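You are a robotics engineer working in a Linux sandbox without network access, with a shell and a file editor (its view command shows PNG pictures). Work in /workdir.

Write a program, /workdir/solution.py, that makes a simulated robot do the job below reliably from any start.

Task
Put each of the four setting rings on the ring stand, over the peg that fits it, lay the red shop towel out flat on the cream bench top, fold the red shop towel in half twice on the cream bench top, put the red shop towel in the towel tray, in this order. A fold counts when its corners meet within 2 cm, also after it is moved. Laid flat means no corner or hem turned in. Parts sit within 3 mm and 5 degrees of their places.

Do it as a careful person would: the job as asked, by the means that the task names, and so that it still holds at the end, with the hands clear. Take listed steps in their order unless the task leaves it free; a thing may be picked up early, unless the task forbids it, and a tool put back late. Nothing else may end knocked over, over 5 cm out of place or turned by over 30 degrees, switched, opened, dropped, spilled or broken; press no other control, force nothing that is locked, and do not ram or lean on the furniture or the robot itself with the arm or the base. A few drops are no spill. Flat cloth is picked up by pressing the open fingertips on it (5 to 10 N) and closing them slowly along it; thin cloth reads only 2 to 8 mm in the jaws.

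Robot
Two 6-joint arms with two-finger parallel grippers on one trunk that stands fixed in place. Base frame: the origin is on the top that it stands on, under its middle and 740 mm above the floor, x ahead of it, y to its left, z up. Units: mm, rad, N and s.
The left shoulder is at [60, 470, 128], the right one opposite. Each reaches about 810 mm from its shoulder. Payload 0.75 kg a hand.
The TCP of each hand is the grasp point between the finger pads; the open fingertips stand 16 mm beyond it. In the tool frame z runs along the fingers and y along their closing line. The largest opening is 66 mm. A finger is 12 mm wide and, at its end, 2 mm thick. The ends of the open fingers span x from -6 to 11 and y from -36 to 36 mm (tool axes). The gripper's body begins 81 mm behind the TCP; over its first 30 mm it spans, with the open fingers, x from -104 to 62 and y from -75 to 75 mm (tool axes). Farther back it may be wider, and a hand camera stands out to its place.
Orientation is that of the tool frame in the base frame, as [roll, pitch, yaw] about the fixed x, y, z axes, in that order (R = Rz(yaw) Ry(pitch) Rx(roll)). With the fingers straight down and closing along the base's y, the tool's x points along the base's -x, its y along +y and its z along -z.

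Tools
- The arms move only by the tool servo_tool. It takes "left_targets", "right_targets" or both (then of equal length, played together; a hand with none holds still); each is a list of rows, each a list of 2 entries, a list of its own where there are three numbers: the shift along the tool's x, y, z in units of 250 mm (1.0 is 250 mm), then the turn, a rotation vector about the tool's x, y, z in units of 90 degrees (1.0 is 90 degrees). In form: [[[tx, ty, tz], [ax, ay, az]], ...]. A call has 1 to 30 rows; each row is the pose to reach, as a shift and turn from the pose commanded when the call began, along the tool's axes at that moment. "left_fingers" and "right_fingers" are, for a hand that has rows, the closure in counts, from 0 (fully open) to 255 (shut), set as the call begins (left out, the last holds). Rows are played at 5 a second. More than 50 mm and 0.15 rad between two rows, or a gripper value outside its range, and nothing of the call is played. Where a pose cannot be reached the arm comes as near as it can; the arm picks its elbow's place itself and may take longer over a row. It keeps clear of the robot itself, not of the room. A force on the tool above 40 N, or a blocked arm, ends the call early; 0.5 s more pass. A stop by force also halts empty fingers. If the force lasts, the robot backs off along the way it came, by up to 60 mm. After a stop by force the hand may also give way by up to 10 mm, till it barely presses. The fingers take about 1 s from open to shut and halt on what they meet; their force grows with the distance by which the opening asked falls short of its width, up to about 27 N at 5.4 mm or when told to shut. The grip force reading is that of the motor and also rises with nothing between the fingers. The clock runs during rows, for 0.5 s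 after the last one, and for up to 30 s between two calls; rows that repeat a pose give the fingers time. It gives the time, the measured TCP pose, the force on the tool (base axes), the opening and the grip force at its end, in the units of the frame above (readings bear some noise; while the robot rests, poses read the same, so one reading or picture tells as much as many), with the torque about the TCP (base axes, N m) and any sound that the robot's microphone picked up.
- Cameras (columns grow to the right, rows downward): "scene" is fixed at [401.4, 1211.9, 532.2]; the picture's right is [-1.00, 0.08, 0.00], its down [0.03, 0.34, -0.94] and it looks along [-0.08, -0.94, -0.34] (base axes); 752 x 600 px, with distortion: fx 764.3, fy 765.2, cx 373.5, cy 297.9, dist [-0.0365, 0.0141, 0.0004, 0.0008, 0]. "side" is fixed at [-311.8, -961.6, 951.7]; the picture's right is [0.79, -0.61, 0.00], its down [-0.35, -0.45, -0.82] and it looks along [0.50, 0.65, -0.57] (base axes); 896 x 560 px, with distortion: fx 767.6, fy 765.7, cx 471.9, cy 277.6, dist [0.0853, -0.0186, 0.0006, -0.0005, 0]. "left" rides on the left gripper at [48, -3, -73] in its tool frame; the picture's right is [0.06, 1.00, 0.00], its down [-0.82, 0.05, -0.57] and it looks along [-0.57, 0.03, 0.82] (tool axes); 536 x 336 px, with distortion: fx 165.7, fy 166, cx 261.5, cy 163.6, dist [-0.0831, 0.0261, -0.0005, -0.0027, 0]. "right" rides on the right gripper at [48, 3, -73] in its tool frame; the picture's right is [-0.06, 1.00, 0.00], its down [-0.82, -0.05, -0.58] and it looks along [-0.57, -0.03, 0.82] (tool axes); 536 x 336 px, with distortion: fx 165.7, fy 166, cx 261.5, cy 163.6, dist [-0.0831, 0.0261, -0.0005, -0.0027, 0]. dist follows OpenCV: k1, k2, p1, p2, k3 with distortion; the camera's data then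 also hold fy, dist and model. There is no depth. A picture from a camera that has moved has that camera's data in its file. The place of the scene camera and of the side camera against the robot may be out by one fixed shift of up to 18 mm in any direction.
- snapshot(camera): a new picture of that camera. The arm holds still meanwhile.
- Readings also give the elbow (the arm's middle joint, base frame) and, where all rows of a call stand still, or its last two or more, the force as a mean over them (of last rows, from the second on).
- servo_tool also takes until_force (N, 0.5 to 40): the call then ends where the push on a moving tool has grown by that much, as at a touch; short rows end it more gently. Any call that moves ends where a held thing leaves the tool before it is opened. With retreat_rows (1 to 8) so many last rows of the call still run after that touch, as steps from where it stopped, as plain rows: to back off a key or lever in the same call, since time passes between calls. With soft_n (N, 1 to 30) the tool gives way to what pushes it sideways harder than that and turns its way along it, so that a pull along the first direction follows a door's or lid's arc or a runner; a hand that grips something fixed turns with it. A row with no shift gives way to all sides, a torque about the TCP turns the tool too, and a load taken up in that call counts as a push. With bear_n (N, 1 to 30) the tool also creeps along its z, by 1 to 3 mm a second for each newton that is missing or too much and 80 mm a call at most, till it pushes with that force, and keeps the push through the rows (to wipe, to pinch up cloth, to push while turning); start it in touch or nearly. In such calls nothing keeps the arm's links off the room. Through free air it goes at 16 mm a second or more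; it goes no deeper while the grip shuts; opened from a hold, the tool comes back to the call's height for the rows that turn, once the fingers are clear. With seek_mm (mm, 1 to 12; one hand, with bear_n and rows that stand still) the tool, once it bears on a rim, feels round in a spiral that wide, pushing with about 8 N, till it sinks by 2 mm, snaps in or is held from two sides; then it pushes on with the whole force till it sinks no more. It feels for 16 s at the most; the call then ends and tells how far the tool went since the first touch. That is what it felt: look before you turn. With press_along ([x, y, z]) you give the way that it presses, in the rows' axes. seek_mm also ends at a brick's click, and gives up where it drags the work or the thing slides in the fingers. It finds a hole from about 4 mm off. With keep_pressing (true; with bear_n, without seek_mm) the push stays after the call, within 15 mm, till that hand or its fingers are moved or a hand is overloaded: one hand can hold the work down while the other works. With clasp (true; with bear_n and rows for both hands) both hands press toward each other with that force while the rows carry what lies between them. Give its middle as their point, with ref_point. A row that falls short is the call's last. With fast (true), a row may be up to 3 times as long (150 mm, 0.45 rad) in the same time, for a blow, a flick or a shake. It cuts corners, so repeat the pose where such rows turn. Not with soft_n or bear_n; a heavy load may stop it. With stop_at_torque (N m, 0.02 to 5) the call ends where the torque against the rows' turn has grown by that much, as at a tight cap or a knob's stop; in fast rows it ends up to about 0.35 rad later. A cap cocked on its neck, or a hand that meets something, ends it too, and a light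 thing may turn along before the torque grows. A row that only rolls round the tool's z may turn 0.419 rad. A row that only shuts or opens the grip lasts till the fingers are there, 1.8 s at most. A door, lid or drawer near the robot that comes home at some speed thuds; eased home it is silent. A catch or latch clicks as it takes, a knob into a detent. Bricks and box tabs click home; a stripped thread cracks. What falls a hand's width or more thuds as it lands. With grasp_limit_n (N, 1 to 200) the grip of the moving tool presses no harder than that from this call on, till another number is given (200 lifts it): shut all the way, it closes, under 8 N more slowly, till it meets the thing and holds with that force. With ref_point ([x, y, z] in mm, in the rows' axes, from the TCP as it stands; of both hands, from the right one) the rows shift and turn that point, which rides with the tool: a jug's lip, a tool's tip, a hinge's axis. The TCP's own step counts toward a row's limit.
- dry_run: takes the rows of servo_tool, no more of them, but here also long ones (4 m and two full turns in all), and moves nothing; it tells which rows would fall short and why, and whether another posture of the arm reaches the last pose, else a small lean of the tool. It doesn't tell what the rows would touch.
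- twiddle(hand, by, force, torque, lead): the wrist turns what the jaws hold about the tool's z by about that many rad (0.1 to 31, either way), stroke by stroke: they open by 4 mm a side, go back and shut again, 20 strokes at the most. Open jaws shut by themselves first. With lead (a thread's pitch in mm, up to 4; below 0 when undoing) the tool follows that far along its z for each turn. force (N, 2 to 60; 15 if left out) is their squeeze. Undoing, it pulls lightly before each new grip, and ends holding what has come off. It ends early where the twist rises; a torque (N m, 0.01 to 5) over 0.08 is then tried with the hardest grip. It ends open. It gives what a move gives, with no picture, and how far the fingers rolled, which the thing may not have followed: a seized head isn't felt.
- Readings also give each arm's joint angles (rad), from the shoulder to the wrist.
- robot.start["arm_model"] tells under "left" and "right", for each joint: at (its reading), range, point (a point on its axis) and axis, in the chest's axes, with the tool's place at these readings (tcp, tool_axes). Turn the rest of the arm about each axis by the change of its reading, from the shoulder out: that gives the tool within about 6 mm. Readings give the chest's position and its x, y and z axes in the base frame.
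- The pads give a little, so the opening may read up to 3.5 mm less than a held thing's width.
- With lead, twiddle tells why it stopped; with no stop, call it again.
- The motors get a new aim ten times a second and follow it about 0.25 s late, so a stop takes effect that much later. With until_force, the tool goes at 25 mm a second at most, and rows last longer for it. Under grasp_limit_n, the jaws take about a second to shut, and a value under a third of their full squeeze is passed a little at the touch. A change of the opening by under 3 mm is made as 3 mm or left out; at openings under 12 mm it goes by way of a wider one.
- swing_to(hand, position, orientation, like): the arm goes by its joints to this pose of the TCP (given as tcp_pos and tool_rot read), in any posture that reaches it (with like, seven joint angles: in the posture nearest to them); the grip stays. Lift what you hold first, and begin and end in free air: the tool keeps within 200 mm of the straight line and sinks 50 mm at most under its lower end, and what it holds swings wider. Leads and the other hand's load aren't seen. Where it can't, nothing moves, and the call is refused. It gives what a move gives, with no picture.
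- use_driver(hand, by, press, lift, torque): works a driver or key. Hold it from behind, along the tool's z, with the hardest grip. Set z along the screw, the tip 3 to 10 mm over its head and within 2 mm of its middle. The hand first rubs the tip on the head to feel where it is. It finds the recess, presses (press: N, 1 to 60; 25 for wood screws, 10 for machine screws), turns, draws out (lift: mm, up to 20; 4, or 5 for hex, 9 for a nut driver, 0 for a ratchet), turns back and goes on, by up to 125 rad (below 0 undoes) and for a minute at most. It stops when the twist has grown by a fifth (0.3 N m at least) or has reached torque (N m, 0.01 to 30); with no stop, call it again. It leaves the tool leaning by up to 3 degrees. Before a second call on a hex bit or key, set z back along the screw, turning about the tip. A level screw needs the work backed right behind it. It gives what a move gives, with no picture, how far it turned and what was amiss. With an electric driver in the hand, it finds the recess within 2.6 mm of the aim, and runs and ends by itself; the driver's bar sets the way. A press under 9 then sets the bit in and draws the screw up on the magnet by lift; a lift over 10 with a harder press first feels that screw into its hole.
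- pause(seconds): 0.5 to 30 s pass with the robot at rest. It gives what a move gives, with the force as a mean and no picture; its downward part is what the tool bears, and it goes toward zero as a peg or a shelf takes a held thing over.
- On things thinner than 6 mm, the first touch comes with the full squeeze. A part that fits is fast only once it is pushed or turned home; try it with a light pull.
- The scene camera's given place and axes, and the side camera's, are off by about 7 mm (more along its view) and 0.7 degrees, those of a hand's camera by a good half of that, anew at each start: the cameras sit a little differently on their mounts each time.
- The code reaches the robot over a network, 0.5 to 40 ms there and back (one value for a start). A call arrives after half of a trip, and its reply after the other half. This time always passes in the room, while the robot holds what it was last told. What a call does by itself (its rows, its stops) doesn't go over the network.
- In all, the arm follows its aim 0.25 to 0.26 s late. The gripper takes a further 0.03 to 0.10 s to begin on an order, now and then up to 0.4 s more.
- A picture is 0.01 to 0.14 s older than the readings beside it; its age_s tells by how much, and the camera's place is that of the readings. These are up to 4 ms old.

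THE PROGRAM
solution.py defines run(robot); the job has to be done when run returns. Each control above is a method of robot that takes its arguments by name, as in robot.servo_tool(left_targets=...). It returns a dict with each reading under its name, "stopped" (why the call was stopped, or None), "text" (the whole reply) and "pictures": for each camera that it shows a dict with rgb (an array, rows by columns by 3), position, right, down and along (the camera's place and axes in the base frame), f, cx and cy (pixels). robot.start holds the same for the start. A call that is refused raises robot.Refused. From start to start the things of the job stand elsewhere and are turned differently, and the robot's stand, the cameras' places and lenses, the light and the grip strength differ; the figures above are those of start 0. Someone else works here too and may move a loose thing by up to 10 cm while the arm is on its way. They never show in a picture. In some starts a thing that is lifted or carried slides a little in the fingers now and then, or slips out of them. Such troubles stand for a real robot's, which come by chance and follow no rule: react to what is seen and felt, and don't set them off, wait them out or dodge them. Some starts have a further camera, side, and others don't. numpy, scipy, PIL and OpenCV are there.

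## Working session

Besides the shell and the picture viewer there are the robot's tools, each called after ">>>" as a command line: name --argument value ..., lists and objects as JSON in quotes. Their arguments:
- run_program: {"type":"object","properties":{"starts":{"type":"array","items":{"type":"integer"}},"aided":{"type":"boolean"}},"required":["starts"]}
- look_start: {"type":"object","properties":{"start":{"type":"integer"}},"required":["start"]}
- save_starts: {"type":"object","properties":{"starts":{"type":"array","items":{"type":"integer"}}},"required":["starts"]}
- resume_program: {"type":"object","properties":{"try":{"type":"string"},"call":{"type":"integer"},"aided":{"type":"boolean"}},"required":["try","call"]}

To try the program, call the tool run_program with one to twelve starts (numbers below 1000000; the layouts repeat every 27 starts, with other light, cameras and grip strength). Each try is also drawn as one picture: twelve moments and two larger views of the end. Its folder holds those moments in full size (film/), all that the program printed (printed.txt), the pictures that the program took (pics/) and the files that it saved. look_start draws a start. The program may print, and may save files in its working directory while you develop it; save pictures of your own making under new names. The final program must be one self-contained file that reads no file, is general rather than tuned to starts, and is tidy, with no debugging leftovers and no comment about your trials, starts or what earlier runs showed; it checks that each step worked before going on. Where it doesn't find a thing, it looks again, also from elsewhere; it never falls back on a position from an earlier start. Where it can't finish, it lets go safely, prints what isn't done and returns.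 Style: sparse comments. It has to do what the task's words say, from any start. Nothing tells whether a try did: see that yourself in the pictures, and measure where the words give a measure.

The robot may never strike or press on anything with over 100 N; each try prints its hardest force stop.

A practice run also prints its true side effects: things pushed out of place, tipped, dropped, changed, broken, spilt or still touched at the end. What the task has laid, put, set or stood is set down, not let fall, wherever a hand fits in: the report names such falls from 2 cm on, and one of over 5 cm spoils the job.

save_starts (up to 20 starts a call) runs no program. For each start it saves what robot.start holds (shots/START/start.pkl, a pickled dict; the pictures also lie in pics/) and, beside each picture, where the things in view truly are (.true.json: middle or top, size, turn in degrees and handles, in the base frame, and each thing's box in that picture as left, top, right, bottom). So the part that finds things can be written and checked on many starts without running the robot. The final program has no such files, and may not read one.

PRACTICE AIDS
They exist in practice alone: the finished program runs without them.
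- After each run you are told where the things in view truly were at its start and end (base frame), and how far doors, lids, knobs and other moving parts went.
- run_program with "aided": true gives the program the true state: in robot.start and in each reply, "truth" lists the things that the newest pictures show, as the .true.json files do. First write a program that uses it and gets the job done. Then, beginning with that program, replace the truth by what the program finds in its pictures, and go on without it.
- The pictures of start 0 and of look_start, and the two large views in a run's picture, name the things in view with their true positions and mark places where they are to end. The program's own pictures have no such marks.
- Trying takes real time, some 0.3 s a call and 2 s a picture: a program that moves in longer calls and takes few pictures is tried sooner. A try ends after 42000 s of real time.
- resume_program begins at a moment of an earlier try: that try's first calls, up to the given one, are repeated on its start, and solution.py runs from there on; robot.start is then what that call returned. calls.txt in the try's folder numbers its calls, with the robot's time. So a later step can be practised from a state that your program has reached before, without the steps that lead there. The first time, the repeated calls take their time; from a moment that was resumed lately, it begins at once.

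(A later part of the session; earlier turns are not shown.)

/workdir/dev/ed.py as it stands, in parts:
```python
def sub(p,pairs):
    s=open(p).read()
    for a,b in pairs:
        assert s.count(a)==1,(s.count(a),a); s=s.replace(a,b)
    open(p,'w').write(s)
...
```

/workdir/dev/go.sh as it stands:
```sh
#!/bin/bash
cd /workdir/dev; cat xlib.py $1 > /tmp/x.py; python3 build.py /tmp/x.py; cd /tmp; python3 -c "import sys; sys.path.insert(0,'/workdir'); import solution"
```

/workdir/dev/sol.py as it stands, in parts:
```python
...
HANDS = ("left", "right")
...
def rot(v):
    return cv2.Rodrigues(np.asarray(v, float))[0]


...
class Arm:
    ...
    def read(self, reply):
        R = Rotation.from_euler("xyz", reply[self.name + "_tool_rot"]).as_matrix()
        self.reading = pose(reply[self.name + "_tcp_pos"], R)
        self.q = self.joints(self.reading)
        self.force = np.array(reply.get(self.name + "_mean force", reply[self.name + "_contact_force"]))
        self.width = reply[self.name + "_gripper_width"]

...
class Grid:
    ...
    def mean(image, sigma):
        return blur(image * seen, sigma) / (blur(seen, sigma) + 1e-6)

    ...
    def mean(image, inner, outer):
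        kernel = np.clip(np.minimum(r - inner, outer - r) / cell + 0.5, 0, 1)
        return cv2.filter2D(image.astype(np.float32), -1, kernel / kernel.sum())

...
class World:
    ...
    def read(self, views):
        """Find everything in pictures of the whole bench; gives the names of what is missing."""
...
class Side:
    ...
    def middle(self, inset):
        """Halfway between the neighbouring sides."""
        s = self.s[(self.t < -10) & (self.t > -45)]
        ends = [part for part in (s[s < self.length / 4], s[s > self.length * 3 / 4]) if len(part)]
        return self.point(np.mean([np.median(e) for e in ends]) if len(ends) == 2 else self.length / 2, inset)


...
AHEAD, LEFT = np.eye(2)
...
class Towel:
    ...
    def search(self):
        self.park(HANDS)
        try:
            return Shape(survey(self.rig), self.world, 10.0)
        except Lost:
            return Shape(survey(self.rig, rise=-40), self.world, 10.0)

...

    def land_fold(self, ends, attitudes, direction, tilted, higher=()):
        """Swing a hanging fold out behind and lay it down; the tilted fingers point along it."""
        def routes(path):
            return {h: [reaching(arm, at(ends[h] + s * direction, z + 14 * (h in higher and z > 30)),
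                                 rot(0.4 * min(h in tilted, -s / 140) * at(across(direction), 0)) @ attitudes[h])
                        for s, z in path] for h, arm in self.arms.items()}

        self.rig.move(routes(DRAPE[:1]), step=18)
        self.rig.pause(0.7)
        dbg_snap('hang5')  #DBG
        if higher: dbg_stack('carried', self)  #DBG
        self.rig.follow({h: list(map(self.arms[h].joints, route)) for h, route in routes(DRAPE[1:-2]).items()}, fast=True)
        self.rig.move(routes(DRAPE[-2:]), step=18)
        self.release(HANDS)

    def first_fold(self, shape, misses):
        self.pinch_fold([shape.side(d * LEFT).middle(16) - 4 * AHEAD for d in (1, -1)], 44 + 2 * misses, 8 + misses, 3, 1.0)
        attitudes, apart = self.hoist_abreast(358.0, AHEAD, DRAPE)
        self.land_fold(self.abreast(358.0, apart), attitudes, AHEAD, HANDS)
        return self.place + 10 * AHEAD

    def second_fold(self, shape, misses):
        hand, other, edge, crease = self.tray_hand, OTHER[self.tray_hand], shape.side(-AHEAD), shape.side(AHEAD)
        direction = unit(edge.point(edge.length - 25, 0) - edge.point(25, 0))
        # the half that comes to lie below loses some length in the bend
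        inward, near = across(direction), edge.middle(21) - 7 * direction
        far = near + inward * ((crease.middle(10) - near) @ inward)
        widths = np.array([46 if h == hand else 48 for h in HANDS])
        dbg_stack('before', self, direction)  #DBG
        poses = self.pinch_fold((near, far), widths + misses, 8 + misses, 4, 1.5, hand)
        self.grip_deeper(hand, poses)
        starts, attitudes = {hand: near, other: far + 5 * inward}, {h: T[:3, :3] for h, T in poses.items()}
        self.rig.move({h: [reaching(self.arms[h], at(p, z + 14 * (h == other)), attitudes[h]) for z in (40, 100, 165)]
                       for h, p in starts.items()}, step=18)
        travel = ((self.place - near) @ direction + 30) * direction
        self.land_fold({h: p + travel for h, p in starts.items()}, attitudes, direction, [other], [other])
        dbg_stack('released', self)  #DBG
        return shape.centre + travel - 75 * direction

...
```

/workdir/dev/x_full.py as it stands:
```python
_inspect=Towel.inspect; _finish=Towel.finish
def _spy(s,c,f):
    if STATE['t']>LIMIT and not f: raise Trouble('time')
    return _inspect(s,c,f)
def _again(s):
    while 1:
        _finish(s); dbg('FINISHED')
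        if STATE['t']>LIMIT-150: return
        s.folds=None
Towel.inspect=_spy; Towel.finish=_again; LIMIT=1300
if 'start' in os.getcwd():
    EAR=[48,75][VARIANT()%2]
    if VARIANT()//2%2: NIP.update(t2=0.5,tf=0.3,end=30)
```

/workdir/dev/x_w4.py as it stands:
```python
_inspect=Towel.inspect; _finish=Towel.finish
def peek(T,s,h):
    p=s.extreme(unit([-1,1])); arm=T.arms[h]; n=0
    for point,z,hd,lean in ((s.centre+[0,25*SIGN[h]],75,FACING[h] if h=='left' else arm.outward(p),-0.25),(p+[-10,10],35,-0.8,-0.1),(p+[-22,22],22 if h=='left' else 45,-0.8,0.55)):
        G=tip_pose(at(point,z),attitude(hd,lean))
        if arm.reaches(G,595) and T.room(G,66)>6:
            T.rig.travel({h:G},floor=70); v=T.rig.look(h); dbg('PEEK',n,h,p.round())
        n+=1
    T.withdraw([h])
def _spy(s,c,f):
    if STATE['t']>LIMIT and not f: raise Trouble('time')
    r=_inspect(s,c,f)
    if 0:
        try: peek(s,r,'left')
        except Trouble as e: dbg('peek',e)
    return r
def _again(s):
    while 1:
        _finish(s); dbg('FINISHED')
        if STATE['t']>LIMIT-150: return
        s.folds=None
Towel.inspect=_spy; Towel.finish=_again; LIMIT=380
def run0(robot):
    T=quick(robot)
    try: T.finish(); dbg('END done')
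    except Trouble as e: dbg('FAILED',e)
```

```bash
cd /workdir && cat dev/dbg.py; cat dev/xlib.py; cat dev/seq.py; cat dev/f2.py; python3 dev/seq.py 145
```

```text
import sys, os, pickle, time, cv2, numpy as np
np.set_printoptions(precision=2,suppress=True,linewidth=220)
STATE={'t0':0,'robot':None,'n':0,'truth':None,'t':0,'views':0}
def _f(a):
    if isinstance(a,(float,np.floating)): return '%.2f'%a
    return str(a)
def dbg(*a):
    with open('log.txt','a') as f: print('[%d %.0fs]'%(STATE['n'],STATE['t']),*[_f(x) for x in a],file=f)
def truth(name=None):
    T=STATE.setdefault('things',{})
    return T if name is None else T.get(name)
def _note(r):
    if 'time' in r: STATE['t0']=STATE['t']; STATE['t']=r['time']
    for t in r.get('truth') or []:
        STATE.setdefault('things',{})[t['name']+('_top' if 'top' in t else '')]=t
class Spy:
    def __init__(s,robot): s.r=robot; s.start=robot.start; s.Refused=robot.Refused; _note(robot.start); STATE['robot']=s
    def __getattr__(s,n):
        def f(**k):
            r=getattr(s.r,n)(**k); STATE['n']+=1; _note(r); STATE['last']=r; _text(n,r); return r
        return f
def dbg_view(v):
    v.call=STATE['n']; v.truth=dict(truth())
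    d=dict(call=v.call,hand=v.arm.name,q=v.q,T=v.T,tool=v.tool,K=v.K,dist=v.dist,width=v.width,truth=v.truth,t=STATE['t'],png=cv2.imencode('.png',v.rgb[...,::-1])[1])
    with open('views.pkl','ab') as f: pickle.dump(d,f)
def save(name,obj): pickle.dump(obj,open(name+'.pkl','wb'))
def show(name,img):
    img=np.asarray(img)
    if img.dtype!=np.uint8: img=np.clip(img*255,0,255).astype(np.uint8)
    cv2.imwrite('%04d_%s.png'%(STATE['n'],name),img[...,::-1] if img.ndim==3 else img)
def snap(*cams):
    for c in cams: STATE['robot'].snapshot(camera=c)
def checkpoint(rig,**extra):
    d=dict(arms={h:dict(a.__dict__) for h,a in rig.arms.items()},n=STATE['n'],things=STATE.get('things'),extra=extra)
    save('ck_%d'%STATE['n'],d); save('ck_last',d); dbg('checkpoint',STATE['n'],time.strftime('%H:%M:%S'))
def restore(robot,Rig,Arm,path):
    import glob
    d=pickle.load(open('/workdir/runs/'+path+'.pkl','rb'))
    STATE['things']=d['things'] or {}
    robot=Spy(robot); STATE['n']=d['n']
    rig=Rig.__new__(Rig); rig.robot=robot; rig.stopped=None; rig.time=0; rig.arms={}
    for h,x in d['arms'].items(): a=Arm.__new__(Arm); a.__dict__.update(x); rig.arms[h]=a
    return rig,d['extra']
def towel():
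    t=truth('red shop towel'); return {k:t[k] for k in t if k not in('name','box')}
def corners():
    t=truth('red shop towel'); return np.array(t['own_corners']) if t else np.zeros((4,3))
def dbg_shape(s,tone):
    if STATE.get('robot') is None: return
    C=corners(); t=truth('red shop towel') or {}
    dbg('shape area %.2f'%s.area,'len',[int(x.length) for x in s.sides],'bow',[int(x.bow) for x in s.sides],'corners',s.corners.round().astype(int).tolist(),'| true',C.astype(int).tolist(),t.get('lies_open'),t.get('top_z'))
    im=np.clip(np.exp(tone[...,:1]+np.stack([tone[...,1]*2-tone[...,2],-tone[...,1]-tone[...,2],tone[...,2]*2-tone[...,1]],-1)/3)*190,0,255).astype(np.uint8)
    im=np.ascontiguousarray(im); px=lambda p: tuple(np.round((np.array(p)[1::-1]-s.grid.low[::-1])/s.grid.cell).astype(int).tolist())
    for c in s.corners: cv2.circle(im,px(c),3,(0,0,255),1)
    for c in C: cv2.circle(im,px(c),2,(0,255,0),-1)
    j,i=px(s.centre); im=cv2.copyMakeBorder(im,170,170,170,170,0)[i:i+340,j:j+340]
    show('shape',im[::-1,::-1])
def dbg_pinch(what,rig,poses):
    for h,T in poses.items():
        a=rig.arms[h]; tip=lambda T:T[:3,3]+16*T[:3,2]; d=tip(a.true)-tip(T)
        dbg(' ',what,h,'at',tip(T)[:2].round(),'err',d.round(1),'closing %.1f'%(d@T[:3,1]),'lean %.2f'%np.arccos(-T[2,2]),'F',a.force[2],'w',a.width)
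def dbg_keep(t,what):
    checkpoint(t.rig,world=t.world.__dict__,place=t.place,what=what)
def dbg_snap(what):
    r=STATE['robot'].snapshot(camera='scene'); p=r['pictures']['scene']
    show(what,np.ascontiguousarray(p['rgb'][30:430,176:576])); dbg('  '+what,corners().astype(int).tolist())
def VARIANT():
    return int(os.getcwd().split('start')[-1])

def _text(n,r):
    import re
    L=[l for l in r.get('text','').splitlines() if l.strip() and not re.match(r'(time|left_\w+|right_\w+|chest \w+|left_joint angles|right_joint angles|left_mean force|right_mean force|truth)\b',l)]
    if L and n!='snapshot':
        with open('text.txt','a') as f: print('[%d]'%STATE['n'],n,' | '.join(L)[:500],file=f)

def dbg_stray(a,options):
    if 'bear_n' not in options and a.strayed(): dbg('STRAYED',a.name,((a.q-a.command)*1000).round(),'q',a.q,'F',a.force)
def dbg_snap(what,cam='scene'):
    r=STATE['robot'].snapshot(camera=cam); p=r['pictures'][cam]
    im=p['rgb'][30:430,176:576] if cam=='scene' else p['rgb'][60:460,300:700]
    show(what,np.ascontiguousarray(im)); dbg('  '+what,corners().astype(int).tolist())
def MINE():
    return os.getcwd().split('/')[-1]
def dbg_snap(what,cam='scene'):
    if cam not in STATE['robot'].start['pictures']: cam='scene'
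    r=STATE['robot'].snapshot(camera=cam); p=r['pictures'][cam]
    if cam=='scene': im=p['rgb'][30:430,176:576]
    else:
        c=corners().mean(0)-p['position']; z=c@p['along']; u=int(p['cx']+p['f']*(c@p['right'])/z); v=int(p['cy']+p['f']*(c@p['down'])/z)-20
        im=cv2.resize(cv2.copyMakeBorder(p['rgb'],100,100,100,100,0)[v:v+200,u:u+200],None,fx=2,fy=2,interpolation=cv2.INTER_CUBIC)
    show(what,np.ascontiguousarray(im)); dbg('  '+what,corners().astype(int).tolist())
def NEXT():
    L=open('/tmp/queue.txt').read().splitlines(); open('/tmp/queue.txt','w').write('\n'.join(L[1:])+'\n'); dbg('VARIANT',L[0]); return eval('dict(%s)'%L[0])
def dbg_begin(robot):
    dbg('begin',time.strftime('%H:%M:%S')); return Spy(robot)
def dbg_keep(t,what,rings=None):
    if rings is not None: STATE['rings']=rings
    r=STATE.get('rings')
    dbg('KEEP',what); checkpoint(t.rig,world=t.world.__dict__,folds=t.folds,what=what,home=None if r is None else r.home)
def dbg_stage(T,what,shape):
    C=corners(); D=np.linalg.norm(C[:,None]-C[None],axis=-1); L,a,b=shape.measure()
    dbg('STAGE',what,'near',np.sort(D,1)[:,1].round().astype(int).tolist(),'max %.0f'%D.max(),'open',(truth('red shop towel') or {}).get('lies_open'),'| seen',L.round().astype(int).tolist(),'lacks %.0f strays %.0f area %.3f'%(a,b,shape.area),'|',C.astype(int).tolist()); dbg_keep(T,what)
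def dbg_end(world,rings,undone):
    dbg('END',undone,None if rings.home is None else world.stand-rings.home,time.strftime('%H:%M:%S'))
def dbg_hand(what,cam,point,half=60,k=3):
    r=STATE['robot'].snapshot(camera=cam); p=r['pictures'][cam]; c=np.array(point,float)-p['position']; c=np.array([c@p['right'],c@p['down'],c@p['along']])
    u,v=cv2.projectPoints(c[None],np.zeros(3),np.zeros(3),np.array([[p['f'],0,p['cx']],[0,p['f'],p['cy']],[0,0,1.]]),np.array(p['dist']))[0][0,0].clip(0,[535,335]).astype(int)
    show(what,cv2.resize(cv2.copyMakeBorder(p['rgb'],half,half,half,half,0)[v:v+2*half,u:u+2*half],None,fx=k,fy=k,interpolation=cv2.INTER_CUBIC)); dbg('  '+what,corners().astype(int).tolist())
def cstate(shape):
    C=corners(); B=shape.box(); out=[]
    for c in C:
        b=B[np.linalg.norm(B-c[:2],axis=1).argmin()]; d=np.linalg.norm(b-c[:2])
        out.append((b,'B' if c[2]>3 and (d>11 or c[2]>9) else 'A' if d>13 else '.',int(d),int(c[2])))
    return out
def cstr(S): return ' '.join('%s%d/%d'%s[1:] for s in S)
def dbg_blunt(shape):
    b=shape.blunt(); dbg('CORNERS',*['%s%d/%d'%s[1:]+'/%.0f'%b[np.linalg.norm(shape.corners-s[0],axis=1).argmin()] for s in cstate(shape)])

def I(v): return str(np.round(v).astype(int).tolist()).replace(' ','')
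def dbg_stack(tag,T,d=None):
    if d is not None:
        P=corners(); k=np.argsort(P[:,1]); lo=lambda j:sorted(j,key=lambda k:STATE.get('flatx',-P[:,2])[k]); (rn,rf),(ln,lf)=lo(k[:2]),lo(k[2:]); STATE['o']=[rn,rf,lf,ln]; STATE['d']=d
    elif tag!='carried': STATE['robot'].snapshot(camera='right')
    if 'o' not in STATE: return
    d=STATE['d']; C=corners()[STATE['o']]; a=C[:,:2]@d; b=C[:,:2]@np.array([-d[1],d[0]])
    dbg('STACK',tag,[x.width for x in T.arms.values()],'long',I(a.mean()-a),'side',I(b-b.mean()),'z',I(C[:,2]),'MAX %.0f'%np.linalg.norm(C[:,None,:2]-C[:,:2],axis=-1).max())
_stage=dbg_stage
def dbg_stage(T,what,shape):
    if what=='flat': STATE['flatx']=corners()[:,0]
    _stage(T,what,shape)
def load(robot,RUN):
    rig,x=restore(robot,Rig,Arm,RUN); world=World(rig.arms); world.__dict__.update(x['world'])
    T=Towel(rig,world); T.folds=x.get('folds'); T.rings=STATE['rings']=Rings(rig,world); T.rings.home=x.get('home')
    return T
run0=run
def run(robot):
    import traceback
    try: run0(robot)
    except Exception: dbg('CRASH',traceback.format_exc()); print('crash')
def quick(robot):
    robot=dbg_begin(robot); rig=Rig(robot); world=World(rig.arms); rings,T=Rings(rig,world),Towel(rig,world)
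    get_bearings(rig,world); dbg_keep(T,'aside',rings); return T
def cstate(shape):
    """for each true corner: its box corner, kind, inward displacement, z"""
    C=corners(); B=shape.box(); out=[]
    for c in C:
        b=B[norm(B-c[:2]).argmin()]; d=norm(b-c[:2])
        out.append((b,'B' if c[2]>3 and (d>11 or c[2]>9) else 'A' if d>13 else '.',int(d),int(c[2])))
    return out
def cstr(S): return ' '.join('%s%d/%d'%s[1:] for s in S)
def zoom(T,p,out,tag,turns=(0,)):
    h='left' if out[1]>0 else 'right'; arm=T.arms[h]; T.park([OTHER[h]])
    for lean,z,turn in [(-0.2,45,0)]+[(0.75,28,t) for t in turns]:
        for extra in (0,0.4,-0.4,0.8,-0.8,1.2,-1.2):
            hd=bearing(-out)+turn+extra; G=tip_pose(at(p-(25 if lean>0 else -25)*way(hd),z),attitude(hd,lean))
            if arm.reaches(G,595) and T.room(G,66)>6: break
        else: continue
        T.rig.travel({h:G},floor=90,widths={h:OPEN}); dbg_hand(tag,h,at(p,4),60,3)
    T.withdraw([h])
def report(T,centre,tag):
    s=T.look_closely(T.look(centre)); dbg('RESULT',tag,cstr(cstate(s)),s.blunt().round(),'area %.2f skew %.0f turn %.2f'%(s.area,s.skew(),bearing(s.side(AHEAD).out)),[int(x.length) for x in s.sides],[int(x.bow) for x in s.sides],'top',truth('red shop towel')['top_z']); return s
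def geometry(s,k):
    B=s.box(); b=B[norm(B-corners()[k,:2]).argmin()]; return b,unit(b-B.mean(0))
import sys,re,glob,numpy as np
for d in sorted(glob.glob('runs/%s_*'%sys.argv[1]),key=lambda d:int(d.split('start')[1])):
    if len(sys.argv)>2 and d.split('start')[1] not in sys.argv[2:]: continue
    o=[]; order=range(4)
    for l in open(d+'/log.txt').read().splitlines():
        n=l.split()[0][1:] if l.strip() else ''
        if ' hang1 ' in l: o.append('| U'+n)
        elif ' hang3 ' in l: o.append('| L'+n); order=np.argsort(np.array(eval(l.split('hang3')[1]))[:,2]); o.append('t%d%d'%tuple(sorted(order[:2])))
        elif 'shape area' in l:
            a=l.split()[4][-3:] if l.split()[4][0]=='0' else '1.0'
            if o and re.fullmatch(r'\.\d\d|1\.0',o[-1]) and abs(float(o[-1])-float(a))<0.05: o.pop()
            o.append(a)
        elif 'CORNERS' in l: o.append('('+' '.join(x if x[0]!='.' else '.'+''.join(x.split('/')[2:]) for x in l.split()[3:])+')')
        elif 'TROUBLE' in l: o.append('!'+l.split('TROUBLE')[1][1:22].replace("the fingers didn't ca",'miss'))
        elif 'STAGE' in l: o.append('FLAT' if 'flat' in l else '| %s@%s %s'%(l.split()[3].upper(),n,re.search(r'near (\[.*?\])',l)[1].replace(' ','')))
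        elif 'OP ' in l: o.append({'plain':'','flip':'FLIP','redraw':'redraw'}.get(l.split('OP ')[1],'|sq'+n))
        elif 'END' in l or 'FAILED' in l or 'Error' in l: o.append(l[:90])
    print(d[5:],' '.join(o))
import sys,re,glob
for d in sorted(sum([glob.glob('runs/%s_*'%a) for a in sys.argv[1:]],[])):
    c=0; on=0
    for l in open(d+'/log.txt').read().splitlines():
        g=lambda k:re.search(k+r' (\S+)',l)[1]; n=l.split()[0][1:] if l.strip() else ''
        if 'STACK before' in l: print('\n'+d[-3:]+'@'+n,end=' '); c=0; on=1
        elif 'STACK raised' in l: print('w'+re.search(r'\[(\S+), (\S+)\] long',l)[2],g('side'),end=' ')
        elif 'STACK carried' in l:
            c+=1
            if c==1: print('hang',g('side'),g(' z'),end=' ')
        elif 'STACK released' in l: print('rel',g('long'),g('side'),'=',g('MAX'),end=' ')
        elif on and re.search('STAGE step[23]',l): m=re.search(r'max (\d+).*seen \[(.*?)\] lacks (\d+) strays (\d+)',l); print('|',l.split()[3][-1]+':',m[1],'L%d l%s s%s'%(max(eval(m[2])),m[3],m[4]),end=' ')
        elif on and 'TROUBLE' in l: print('!',end='')
        elif 'spread' in l: on=0
print()
145_start307 .23 | U139 .38 !stopped in row 1 (rig .36 | U172 .46 .52  | L206 t03 .99 (.2 .1 .-4 B19/21/14) FLIP | L236 t03 .91  | L260 t12 [269 421s] FAILED time
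145_start310 .24 | U138 .31 .45  | L173 t12 .92 FLIP | L197 t03 1.0 (.4 .0 B9/16/4 .3) |sq218 1.0 (.4 .1 .4 .4) |sq235 1.0 (.4 .2 B5/10/5 .3) |sq252 1.0 (.4 .2 .4 .3) FLAT .53 | STEP1@288 [6,6,9,9] .28 | STEP2@316 [8,8,11,11] | U324 .23 redraw .23 !the towel is out of r [348 524s] FAILED time
145_start318 .26 | U138 .28 .53  | L172 t12 1.0 (.-2 B13/12/10 .1 A40/1/14) FLIP | L202 t03 .77  !miss .76  | L240 t03 .90 FLIP | L264 t12 [273 415s] FAILED time
145_start334 .23 | U139 .36 .51  | L174 t12 .56  | L198 t01 .75  | L222 t03 1.0 (.3 .1 .3 .4) FLAT .52 | STEP1@262 [5,5,1,1] .31 | STEP2@290 [21,22,22,21] | U298 .20 redraw .30 [326 519s] FAILED time
145_start337 .24 | U138 .29 .68  | L175 t12 .87 FLIP | L199 t23 .88  !stopped (left hand):  .83  | L242 t01 [251 382s] FAILED time
145_start345 .25 | U138 .37 .62  !stopped in row 18 (ri .22 | U191 .23 redraw .25 | U229 .41 [249 417s] FAILED time
145_start361 .23 | U139 .39 .53  | L171 t01 .60  | L195 t03 .96 (.2 .1 .-2 .4) |sq216 .99 (.3 .1 .-1 .4) |sq233 .98 (.3 .1 .0 .4) |sq250 1.0 (.3 .1 .0 .3) FLIP | L276 t12 [285 422s] FAILED time
145_start364 .24 | U138 .39 .55  | L173 t12 .82 FLIP | L197 t03 .92  | L221 t12 .99 (.2 .2 B6/12/6 A30/1/7) |sq245 1.0 (.1 .2 B5/11/4 .2) |sq265 1.0 (.2 .2 .3 .2) FLAT .53 | STEP1@304 [4,4,9,9] .29 | STEP2@332 [8,8,12,12] | U340 .36 [374 565s] FAILED time
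145_start372 .26 | U138 .36 .66  | L173 t23 1.0 (.-2 .4 B11/5/2 .3) |sq194 1.0 (.-1 .2 B12/5/2 .3) |sq211 1.0 (.-0 .2 .2 .2) FLAT .53 | STEP1@247 [6,5,5,6] .28 | STEP2@275 [10,9,9,10] | U283 .22 redraw .29 [321 492s] FAILED time
145_start388 .23 | U139 .40 .52  | L171 t01 .76  | L198 t03 1.0 (.3 .7 .2 .4) |sq222 1.0 (.3 .2 .1 .2) FLAT .53 | STEP1@258 [4,4,3,3] .26 | STEP2@286 [5,10,5,5] .27 | STEP3@366 [4,5,4,4] [366 526s] END done
145_start391 .24 | U138 .42 .52  | L172 t12 .89 FLIP | L196 t03 .98 (.5 B27/28/9 B12/15/2 A47/1/8)  | L226 t23 1.0 (.4 B13/26/16 B5/12/5 .2) FLIP | L256 t01 [265 394s] FAILED time
145_start399 .25 | U138 .35 redraw .35 | U176 .37 .52  | L209 t01 .64  | L233 t03 [242 404s] FAILED time
```

```bash
cd /workdir && python3 dev/f2.py 138 145; cat dev/x_k3.py; cat dev/apex.py; cat dev/ed.py
```

```text
199@307 w3.4 [-2,-1,5,-2] hang [2,-2,5,-4] [36,36,34,47] rel [-13,-3,12,3] [3,5,0,-9] = 25 | 2: 25 L160 l12 s10 | 3: 28 L169 l4 s5 
199@554 w3.1 [1,0,4,-4] hang [-4,2,10,-7] [35,28,29,41] rel [-13,4,8,2] [-2,4,4,-7] = 22 | 2: 24 L161 l8 s6 | 3: 18 L165 l3 s2 
202@357 w2.9 [-6,-1,4,3] hang [1,0,1,-2] [34,28,33,36] rel [-8,-1,4,4] [9,5,-5,-8] = 21 | 2: 21 L166 l13 s34 
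226@251 w2.8 [-2,3,1,-2] hang [-2,6,1,-5] [37,33,36,41] rel [-11,1,6,4] [5,9,-5,-8] = 20 | 2: 20 L168 l14 s23 
229@228 w2.7 [-3,1,2,0] hang [-4,0,9,-5] [29,8,11,31] rel [-16,10,12,-6] [0,3,5,-8] = 28 | 2: 29 L171 l13 s19 
229@529 w2.7 [19,2,-6,-14] hang [20,1,3,-24] [19,14,12,56] rel [-3,11,15,-23] [29,0,-6,-24] = 56 | 2: 56 L164 l13 s36 
237@248 w3.4 [-3,-2,4,1] hang [0,-1,5,-3] [30,23,31,34] rel [-12,7,3,2] [5,-2,2,-6] = 19 | 2: 19 L163 l9 s6 | 3: 13 L164 l5 s3 
237@566 w3.1 [-7,0,1,6] hang [-7,4,8,-5] [33,13,15,37] rel [-35,17,18,-1] [-1,5,3,-7] = 53 | 2: 53 L173 l19 s30 
253@250 w3.8 [-7,-1,3,5] hang [0,-1,-1,2] [37,32,37,39] rel [-12,0,7,6] [1,4,-4,-2] = 20 | 2: 20 L162 l9 s6 | 3: 9 L166 l6 s4 
256@229 w3.1 [-2,-3,2,2] hang [4,-4,-1,0] [33,33,31,37] rel [-11,-1,6,5] [10,-3,-3,-3] = 21 | 2: 21 L160 l10 s13 | 3: 9 L163 l4 s3 
256@503 w3.1 [1,3,0,-4] hang [4,4,-1,-7] [28,23,24,34] rel [-9,4,5,1] [0,5,0,-4] = 14 | 2: 15 L159 l6 s2 | 3: 12 L164 l3 s3 
264@229 !
264@243 w4.8 [-7,-5,6,7] hang [-7,-5,3,9] [32,27,28,33] rel [-8,5,5,-2] [-2,-4,2,4] = 15 | 2: 17 L158 l6 s6 | 3: 13 L164 l6 s2 
264@543 w2.9 [-2,1,2,0] hang [-1,3,3,-5] [31,28,31,38] rel [-5,3,3,0] [1,2,2,-5] = 8 | 2: 12 L164 l10 s9 | 3: 11 L163 l6 s3 
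280@316 w3.0 [-9,-2,12,-1] hang [-4,1,7,-4] [34,29,44,37] rel [-4,3,-8,8] [-1,1,7,-8] = 22 | 2: 22 L163 l7 s5 | 3: 17 L164 l6 s5 
280@534 w3.0 [3,2,-1,-4] hang [1,-2,2,-2] [32,30,30,37] rel [-8,-3,7,4] [16,8,-11,-14] = 32 | 2: 32 L164 l11 s17 | 3: 19 L165 l9 s20 
283@217 !
283@231 w3.7 [-6,-4,6,5] hang [-2,1,3,-1] [43,33,37,43] rel [-10,2,6,2] [0,-3,3,0] = 16 | 2: 17 L163 l10 s7 | 3: 11 L163 l5 s3 
283@502 w2.4 [13,-13,6,-6] hang [-32,39,38,-45] [19,1,1,35] rel [-18,12,28,-22] [-41,43,63,-65] = 138 | 2: 138 L302 l143 s308 
291@228 w3.0 [0,2,3,-5] hang [2,2,4,-9] [33,29,37,37] rel [-5,4,1,0] [4,2,2,-8] = 13 | 2: 15 L164 l7 s6 | 3: 12 L165 l3 s4 
310@288 w3.5 [-17,-14,15,15] hang [-17,-12,16,13] [32,25,29,36] rel [-4,3,3,-2] [-17,-13,17,13] = 34 | 2: 35 L182 l28 s27 
334@262 w2.2 [-16,-5,14,7] hang [-55,50,36,-31] [35,2,1,40] rel [-18,10,23,-14] [-45,36,31,-23] = 86 | 2: 87 L211 l48 s308 
364@304 w3.1 [-17,-15,16,15] hang [-13,-17,17,12] [26,19,26,36] rel [-7,1,5,1] [-17,-16,19,14] = 38 | 2: 38 L183 l29 s32 
372@247 w6.0 [-14,-10,14,10] hang [-16,-18,23,12] [33,29,26,32] rel [-5,2,3,0] [-15,-13,19,10] = 35 | 2: 36 L177 l25 s32 
388@258 w3.9 [-5,-2,4,3] hang [-2,1,4,-2] [32,27,29,36] rel [-8,2,6,1] [-2,1,4,-2] = 15 | 2: 15 L162 l9 s5 | 3: 8 L164 l5 s3 
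def run0(robot):
    v=NEXT(); T=load(robot,v.pop('ck')); s=Shape([T.rig.look(h) for h in HANDS],T.world)
    for op in v['ops']:
        if isinstance(op,dict): NIP.update(op)
        elif op in (1,2,3): s=T.inspect((T.first_fold,T.second_fold,T.stow)[op-1](s,0),op); dbg_stage(T,'step%d'%op,s)
import sys,re,glob,numpy as np
R=[]
for d in sorted(sum([glob.glob('runs/%s_*'%a) for a in sys.argv[1:]],[])):
    try: L=open(d+'/log.txt').read().splitlines()
    except: continue
    st=0
    for l in L:
        if 'shape area' in l: S=np.array(eval(re.search(r'corners (.*?) \|',l)[1])); C=np.array(eval(re.search(r'true (\[\[.*?\]\])',l)[1]))
        if 'STACK before' in l: st=1; P={}; W={}; S0,C0=S,C; lb=np.array(eval(re.search(r'long (\S+)',l)[1])); sb=np.array(eval(re.search(r'side (\S+)',l)[1]))
        if st and ' shut ' in l:
            h=l.split()[3]; P[h]=np.array(re.search(r'at \[(.*?)\]',l)[1].split(),float); W[h]=float(l.split()[-1])
        if st and ' pressed ' in l: P[l.split()[3]+'e']=np.array(re.search(r'err \[(.*?)\]',l)[1].split(),float)[1]
        if st and 'STACK carried' in l:
            st=0; s=np.array(eval(re.search(r'side (\S+)',l)[1])); z=np.array(eval(re.search(r' z (\S+)',l)[1])); lg=np.array(eval(re.search(r'long (\S+)',l)[1]))
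            k=np.argsort(C0[:,1]); u=C0[k[2:],:2].mean(0)-C0[k[:2],:2].mean(0); u/=np.linalg.norm(u); c=C0[:,:2].mean(0)+0.0
            j=np.argsort(S0[:,0]); pn=(S0[j[:2]].mean(0)-c)@u; pf=(S0[j[2:]].mean(0)-c)@u
            an=(P['right']-c)@u+P['righte']; af=(P['left']-c)@u+P['lefte']-(pf-pn)
            R.append((an,'%s seen %4.1f shear %4.1f | near %5.1f (outer %5.1f inner %5.1f) far %5.1f | dz outer %3d inner %3d | dside outer %3d inner %3d | w %.1f %.1f'%(d[5:8]+d[-4:],pn,pf-pn,an,an-(lb[0]+lb[3])/2,an-(lb[1]+lb[2])/2,af,z[3]-z[0],z[2]-z[1],s[3]-s[0],s[2]-s[1],W['right'],W['left'])))
for a,l in sorted(R): print(l)
def sub(p,pairs):
    s=open(p).read()
    for a,b in pairs:
        assert s.count(a)==1,(s.count(a),a); s=s.replace(a,b)
    open(p,'w').write(s)
def cut(p,a,b,new):
    s=open(p).read(); i=s.index(a); j=s.index(b,i); open(p,'w').write(s[:i]+new+s[j:])
A,E,F='src/a_core.py','src/e_shape.py','src/f_towel.py'
```

```bash
cd /workdir && python3 dev/apex.py 129 138 145 2>&1 | tail -50; ls runs | tail -30; cat dev/stk2.py
```

```text
129t148 seen -4.7 shear -1.5 | near  -1.2 (outer  -2.2 inner   0.3) far   5.8 | dz outer   5 inner  -4 | dside outer   6 inner  38 | w 3.0 3.4
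138t256 seen -3.5 shear -0.0 | near  -1.0 (outer  -2.0 inner   0.0) far   3.0 | dz outer   4 inner  -2 | dside outer  -4 inner   3 | w 3.1 2.4
129t148 seen -3.6 shear -1.0 | near  -0.7 (outer   0.3 inner  -1.7) far   6.2 | dz outer   4 inner  -5 | dside outer  25 inner  27 | w 3.1 3.4
138t229 seen -3.6 shear  1.7 | near  -0.3 (outer  -1.8 inner   1.2) far   2.0 | dz outer   2 inner   3 | dside outer  -1 inner   9 | w 2.7 2.7
138t256 seen -5.8 shear  3.5 | near   0.4 (outer   3.9 inner  -2.6) far  -2.3 | dz outer   6 inner   1 | dside outer -11 inner  -5 | w 6.8 4.1
138t283 seen -3.0 shear  1.5 | near   1.4 (outer  -0.1 inner   2.9) far   0.2 | dz outer   0 inner   4 | dside outer   1 inner   2 | w 4.1 7.0
138t283 seen -2.1 shear -4.4 | near   1.8 (outer   3.3 inner  -0.2) far   3.9 | dz outer  16 inner   0 | dside outer -13 inner  -1 | w 3.2 4.8
138t202 seen -1.3 shear -0.5 | near   2.1 (outer   0.1 inner   3.6) far   3.3 | dz outer   2 inner   5 | dside outer  -3 inner   1 | w 7.0 4.8
129t145 seen -1.0 shear  1.0 | near   2.2 (outer   3.2 inner   1.2) far   6.0 | dz outer  15 inner  12 | dside outer -16 inner -11 | w 2.3 3.8
138t291 seen -0.9 shear -1.7 | near   2.3 (outer   1.3 inner   3.3) far   2.8 | dz outer   4 inner   8 | dside outer -11 inner   2 | w 3.2 4.4
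129t156 seen -1.2 shear -0.7 | near   2.4 (outer  -0.6 inner   5.9) far   5.2 | dz outer  15 inner  16 | dside outer -17 inner  -6 | w 4.5 4.5
138t264 seen  0.0 shear -1.2 | near   2.5 (outer   1.0 inner   4.0) far   3.9 | dz outer   7 inner   3 | dside outer  -4 inner   0 | w 4.8 4.4
138t264 seen -1.5 shear -1.2 | near   2.6 (outer   3.1 inner   2.1) far   3.8 | dz outer   1 inner   1 | dside outer  16 inner   8 | w 5.9 3.7
129t175 seen -2.3 shear  0.5 | near   2.6 (outer   2.6 inner   3.1) far   6.0 | dz outer  16 inner  11 | dside outer  -6 inner  14 | w 3.7 2.9
138t237 seen -3.0 shear  0.3 | near   2.6 (outer  -1.9 inner   7.6) far   1.0 | dz outer   4 inner   2 | dside outer   2 inner   4 | w 3.1 6.2
129t183 seen -1.0 shear -1.5 | near   2.9 (outer   1.4 inner   4.4) far   6.9 | dz outer  16 inner  15 | dside outer -19 inner  -8 | w 3.1 2.9
138t237 seen -2.0 shear -0.0 | near   2.9 (outer   1.4 inner   4.4) far   3.4 | dz outer   4 inner   8 | dside outer  -3 inner   6 | w 3.4 3.4
138t280 seen  0.5 shear -1.5 | near   3.5 (outer   4.0 inner   3.0) far   6.3 | dz outer   5 inner   0 | dside outer  -3 inner   4 | w 6.0 6.5
138t253 seen -0.0 shear  0.5 | near   3.7 (outer   3.7 inner   4.2) far   4.5 | dz outer   2 inner   5 | dside outer   2 inner   0 | w 3.8 6.1
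138t229 seen  4.7 shear -8.6 | near   3.7 (outer  10.2 inner  -3.3) far   7.3 | dz outer  37 inner  -2 | dside outer -44 inner   2 | w 2.7 3.4
145t364 seen -2.6 shear  0.7 | near   3.8 (outer   2.3 inner   5.3) far   6.0 | dz outer  10 inner   7 | dside outer  25 inner  34 | w 3.4 3.4
145t310 seen -2.5 shear -0.5 | near   3.8 (outer   1.8 inner   5.8) far   5.8 | dz outer   4 inner   4 | dside outer  30 inner  28 | w 3.8 3.2
129t145 seen -0.5 shear  1.3 | near   4.3 (outer   3.8 inner   4.3) far   6.1 | dz outer   9 inner   3 | dside outer   6 inner  14 | w 6.7 3.1
138t226 seen  1.0 shear -1.5 | near   4.5 (outer   4.0 inner   5.0) far   6.1 | dz outer   4 inner   3 | dside outer  -3 inner  -5 | w 2.8 5.0
129t172 seen  2.0 shear  0.3 | near   4.9 (outer   6.4 inner   3.9) far   5.9 | dz outer  20 inner  -4 | dside outer  -7 inner  -6 | w 2.6 3.8
145t372 seen -1.4 shear -2.7 | near   5.0 (outer   3.5 inner   6.5) far   7.4 | dz outer  -1 inner  -3 | dside outer  28 inner  41 | w 6.2 3.9
145t334 seen -1.8 shear  1.7 | near   5.4 (outer   3.9 inner   6.4) far   7.7 | dz outer   5 inner  -1 | dside outer  24 inner -14 | w 2.6 3.7
138t199 seen -0.2 shear  4.0 | near   5.6 (outer   6.6 inner   4.1) far   1.1 | dz outer  11 inner  -2 | dside outer  -6 inner   7 | w 3.4 4.4
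138t199 seen -2.9 shear  9.8 | near   6.4 (outer   8.4 inner   3.9) far   0.6 | dz outer   6 inner   1 | dside outer  -3 inner   8 | w 5.2 3.6
145t388 seen  0.2 shear -0.3 | near   6.9 (outer   7.4 inner   6.9) far   8.0 | dz outer   4 inner   2 | dside outer   0 inner   3 | w 4.0 3.7
129t172 seen  2.0 shear  0.2 | near   7.1 (outer   5.6 inner   8.6) far  11.3 | dz outer   8 inner   6 | dside outer   1 inner  23 | w 3.2 4.9
138t280 seen  3.8 shear  3.3 | near   7.5 (outer   2.5 inner  12.0) far   9.3 | dz outer   3 inner  15 | dside outer   0 inner   6 | w 6.0 6.0
138_start199
138_start202
138_start210
138_start226
138_start229
138_start237
138_start253
138_start256
138_start264
138_start280
138_start283
138_start291
139_start226
140_start256
141_start226
142_start256
143_start226
144_start256
145_start307
145_start310
145_start318
145_start334
145_start337
145_start345
145_start361
145_start364
145_start372
145_start388
145_start391
145_start399
import sys,re,glob,numpy as np,itertools
A=[]
for d in sorted(sum([glob.glob('runs/%s_*'%a) for a in sys.argv[1:]],[])):
    for l in open(d+'/log.txt').read().splitlines():
        g=lambda k:np.array(eval(re.search(k+r' (\S+)',l)[1]))
        if 'STACK released' in l and g('MAX')<27: A.append(np.r_[g('long'),g('side')])
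mx=lambda v:np.hypot(v[:4,None]-v[:4],v[4:,None]-v[4:]).max()
H,I=np.array([1,1,-1,-1]),np.array([-1,1,1,-1]); R=[]
for b,r,i in itertools.product(range(-4,7),range(-4,5),range(-4,5)):
    M=np.array([mx(a+np.r_[b*H,-r*H-i*I]) for a in A]); R.append((np.mean(M**3)**(1/3),b,r,i,np.sort(M).round().astype(int).tolist()))
print(np.mean(A,0).round(1),np.std(A,0).round(1))
for r in sorted(R)[:2]+[r for r in R if r[1:4]==(0,0,0)]: print(*r)
```

```bash
cd /workdir && cat > dev/apex1.py <<'E'
import sys,re,glob,numpy as np
for d in sorted(sum([glob.glob('runs/%s_*'%a) for a in sys.argv[1:]],[])):
    try: L=open(d+'/log.txt').read().splitlines()
    except: continue
    st=0
    for l in L:
        if 'STAGE flat' in l: C0=np.array(eval(l.split('|')[-1]))+0.5*np.sign(np.array(eval(l.split('|')[-1]))); st=1; P={}
        if st and ' shut ' in l:
            h=l.split()[3]; P[h]=np.array(re.search(r'at \[(.*?)\]',l)[1].split(),float); P[h+'w']=float(l.split()[-1]); P[h+'s']=np.array(re.search(r'err \[(.*?)\]',l)[1].split(),float)[:2]
        if st and ' pressed ' in l: P[l.split()[3]+'e']=np.array(re.search(r'err \[(.*?)\]',l)[1].split(),float)[:2]
        if st and 'STAGE step1' in l:
            st=0; C=np.array(eval(l.split('|')[-1])); k=np.argsort(C0[:,1]); o=[]
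            for h,j in (('right',k[:2]),('left',k[2:])):
                n,f=sorted(j,key=lambda i:C0[i,0]); m=C0[j,0].mean()
                o.append('%s aim %5.1f pressed %5.1f shut %5.1f w %.1f top-bottom %s'%(h[0],P[h][0]-m,P[h][0]+P[h+'e'][0]-m,P[h][0]+P[h+'s'][0]-m,P[h+'w'],(C[f]-C[n])[:2]))
            print(d[5:8]+d[-4:],' | '.join(o))
E
python3 dev/apex1.py 138 145; grep -h "STACK stowed" runs/138*/log.txt runs/145*/log.txt; grep -h -m3 "KEEP\|hang1" runs/145_start388/log.txt
```

```text
138t199 r aim  -7.5 pressed  -6.7 shut  -6.2 w 5.7 top-bottom [3 1] | l aim  -1.0 pressed   0.5 shut   0.9 w 3.6 top-bottom [7 4]
138t199 r aim  -6.0 pressed  -4.3 shut  -5.3 w 5.5 top-bottom [1 4] | l aim  -1.0 pressed  -1.7 shut  -0.9 w 3.1 top-bottom [20  5]
138t202 r aim  -7.0 pressed  -6.2 shut  -6.2 w 2.6 top-bottom [ 6 -2] | l aim  -8.5 pressed  -6.9 shut  -6.4 w 2.6 top-bottom [ 2 -5]
138t226 r aim  -3.0 pressed  -3.4 shut  -2.7 w 5.0 top-bottom [6 0] | l aim  -5.0 pressed  -5.4 shut  -4.5 w 2.8 top-bottom [ 4 -2]
138t229 r aim  -6.5 pressed  -5.1 shut  -5.3 w 2.7 top-bottom [ 2 -5] | l aim  -9.5 pressed  -9.2 shut  -9.2 w 3.4 top-bottom [-1 -1]
138t229 r aim  -9.5 pressed  -9.9 shut -10.1 w 2.7 top-bottom [-31  13] | l aim  -8.0 pressed  -6.6 shut  -6.1 w 5.7 top-bottom [ 2 14]
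138t237 r aim -10.0 pressed  -8.9 shut  -9.5 w 2.8 top-bottom [ 3 -4] | l aim  -7.0 pressed  -7.2 shut  -7.0 w 4.3 top-bottom [3 0]
138t237 r aim -10.5 pressed -10.3 shut -10.8 w 6.5 top-bottom [  7 -11] | l aim  -8.0 pressed  -8.0 shut  -7.0 w 2.8 top-bottom [-2 -9]
138t253 r aim  -3.5 pressed  -3.0 shut  -4.1 w 4.1 top-bottom [ 6 -2] | l aim  -9.0 pressed  -7.5 shut  -8.6 w 2.9 top-bottom [0 2]
138t256 r aim  -6.0 pressed  -4.9 shut  -4.7 w 2.4 top-bottom [ 0 -4] | l aim  -7.0 pressed  -8.4 shut  -7.5 w 2.4 top-bottom [2 0]
138t256 r aim  -7.5 pressed  -7.2 shut  -7.7 w 4.8 top-bottom [2 7] | l aim  -4.5 pressed  -5.3 shut  -5.2 w 3.4 top-bottom [10  6]
138t264 r aim  -9.0 pressed  -8.0 shut  -7.4 w 2.2 top-bottom [4 1] | l aim  -6.0 pressed  -6.6 shut  -4.6 w 3.1 top-bottom [4 1]
138t264 r aim  -8.5 pressed  -8.9 shut  -8.6 w 2.2 top-bottom [ 7 -3] | l aim  -5.5 pressed  -5.5 shut  -3.9 w 3.1 top-bottom [ 4 -5]
138t280 r aim  -4.0 pressed  -3.9 shut  -3.5 w 6.0 top-bottom [ 8 -1] | l aim  -7.0 pressed  -7.5 shut  -7.2 w 5.0 top-bottom [ 15 -17]
138t280 r aim  -6.5 pressed  -6.1 shut  -6.1 w 2.8 top-bottom [0 1] | l aim  -5.0 pressed  -5.5 shut  -5.8 w 6.5 top-bottom [4 1]
138t283 r aim  -8.5 pressed  -7.5 shut  -6.9 w 3.7 top-bottom [ 3 -3] | l aim -10.5 pressed -11.5 shut -11.0 w 3.2 top-bottom [ 3 -2]
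138t283 r aim  -7.5 pressed  -7.9 shut  -9.4 w 3.6 top-bottom [-27  -1] | l aim  -5.0 pressed  -6.1 shut  -4.9 w 3.6 top-bottom [5 7]
138t291 r aim -10.5 pressed -10.4 shut  -9.8 w 4.4 top-bottom [ 5 -1] | l aim  -4.5 pressed  -4.1 shut  -4.0 w 3.6 top-bottom [ 8 -5]
145t310 r aim  -8.0 pressed  -7.5 shut  -7.9 w 4.9 top-bottom [ 5 -3] | l aim -10.0 pressed -10.1 shut  -9.9 w 3.5 top-bottom [ 1 -3]
145t334 r aim  -3.5 pressed  -3.9 shut  -3.7 w 2.2 top-bottom [ 2 -5] | l aim  -6.5 pressed  -5.6 shut  -4.5 w 2.2 top-bottom [-1  0]
145t364 r aim  -8.0 pressed  -8.8 shut  -9.3 w 2.9 top-bottom [ 3 -3] | l aim -10.0 pressed  -8.8 shut  -9.3 w 5.8 top-bottom [ 2 -3]
145t372 r aim -11.0 pressed -10.5 shut  -8.7 w 4.8 top-bottom [ 4 -2] | l aim  -7.0 pressed  -5.5 shut  -4.8 w 3.9 top-bottom [ 5 -2]
145t388 r aim  -6.0 pressed  -5.6 shut  -6.1 w 5.5 top-bottom [3 1] | l aim  -5.5 pressed  -5.7 shut  -5.4 w 2.4 top-bottom [2 0]
[356 577s] STACK stowed [66.0, 24.2] long [-16,-5,12,8] side [-1,0,3,-1] z [5,5,7,8] MAX 28
[603 960s] STACK stowed [66.0, 24.2] long [-6,3,1,2] side [-4,2,3,-1] z [5,6,19,21] MAX 11
[360 496s] STACK stowed [66.0, 24.2] long [-5,5,2,-1] side [3,-3,2,-1] z [5,9,16,16] MAX 12
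[299 453s] STACK stowed [66.1, 24.5] long [-4,0,2,2] side [2,3,-3,-1] z [5,7,8,12] MAX 7
[278 398s] STACK stowed [66.0, 24.5] long [-2,0,1,2] side [4,-2,-2,-1] z [5,6,9,11] MAX 7
[552 850s] STACK stowed [65.6, 24.5] long [-4,3,1,0] side [0,3,-2,-1] z [5,10,10,16] MAX 8
[292 444s] STACK stowed [66.0, 24.2] long [-4,2,2,0] side [-3,-4,3,5] z [5,8,12,15] MAX 9
[592 970s] STACK stowed [65.6, 24.2] long [-1,2,1,-1] side [1,2,2,-5] z [5,12,15,14] MAX 7
[365 585s] STACK stowed [66.0, 23.5] long [1,2,-6,2] side [0,1,2,-4] z [5,6,8,22] MAX 9
[583 932s] STACK stowed [65.8, 24.5] long [-8,1,4,2] side [7,7,-6,-7] z [5,6,5,11] MAX 18
[280 412s] STACK stowed [66.0, 23.8] long [-6,2,4,1] side [0,-3,2,1] z [5,7,9,11] MAX 10
[277 406s] STACK stowed [65.5, 24.1] long [-2,2,0,1] side [4,0,0,-4] z [5,10,12,14] MAX 9
[363 521s] STACK stowed [65.6, 24.3] long [-5,0,3,1] side [-1,-1,2,-1] z [5,6,7,10] MAX 8
[66 74s] KEEP aside
[139 178s]   hang1 [[462, 101, 137], [461, 78, 32], [487, 28, 200], [498, 80, 405]]
[159 221s] KEEP spread
```

```bash
cd /workdir && python3 - <<'E'
import sys; sys.path.insert(0,'dev')
from ed import *
sub(F,[('''    def land_fold(self, ends, attitudes, direction, tilted, higher=()):
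        """Swing a hanging fold out behind and lay it down; the tilted fingers point along it."""''','''    def land_fold(self, ends, attitudes, direction, higher=None):
        """Swing a hanging fold out behind and lay it down, the fingers pointing along it."""'''),
('(h in higher and z > 30)','(h == higher and z > 30)'),
('rot(0.4 * min(h in tilted, -s / 140)','rot(0.45 * min(1, -s / 140)'),
('attitudes, AHEAD, HANDS)','attitudes, AHEAD)'),
('direction, [other], [other])','direction, other)'),
('middle(16) - 4 * AHEAD','middle(16) - 2 * AHEAD'),
('''        # the half that comes to lie below loses some length in the bend
''',''),
('edge.middle(21) - 7 * direction','edge.middle(21) - direction'),
])
E
sed -i 's/LIMIT=380/LIMIT=900/' dev/x_w4.py; sed -i '/^if .start. in os.getcwd/,$d' dev/x_full.py; bash dev/go.sh x_w4.py
```

```text
(no output)
```

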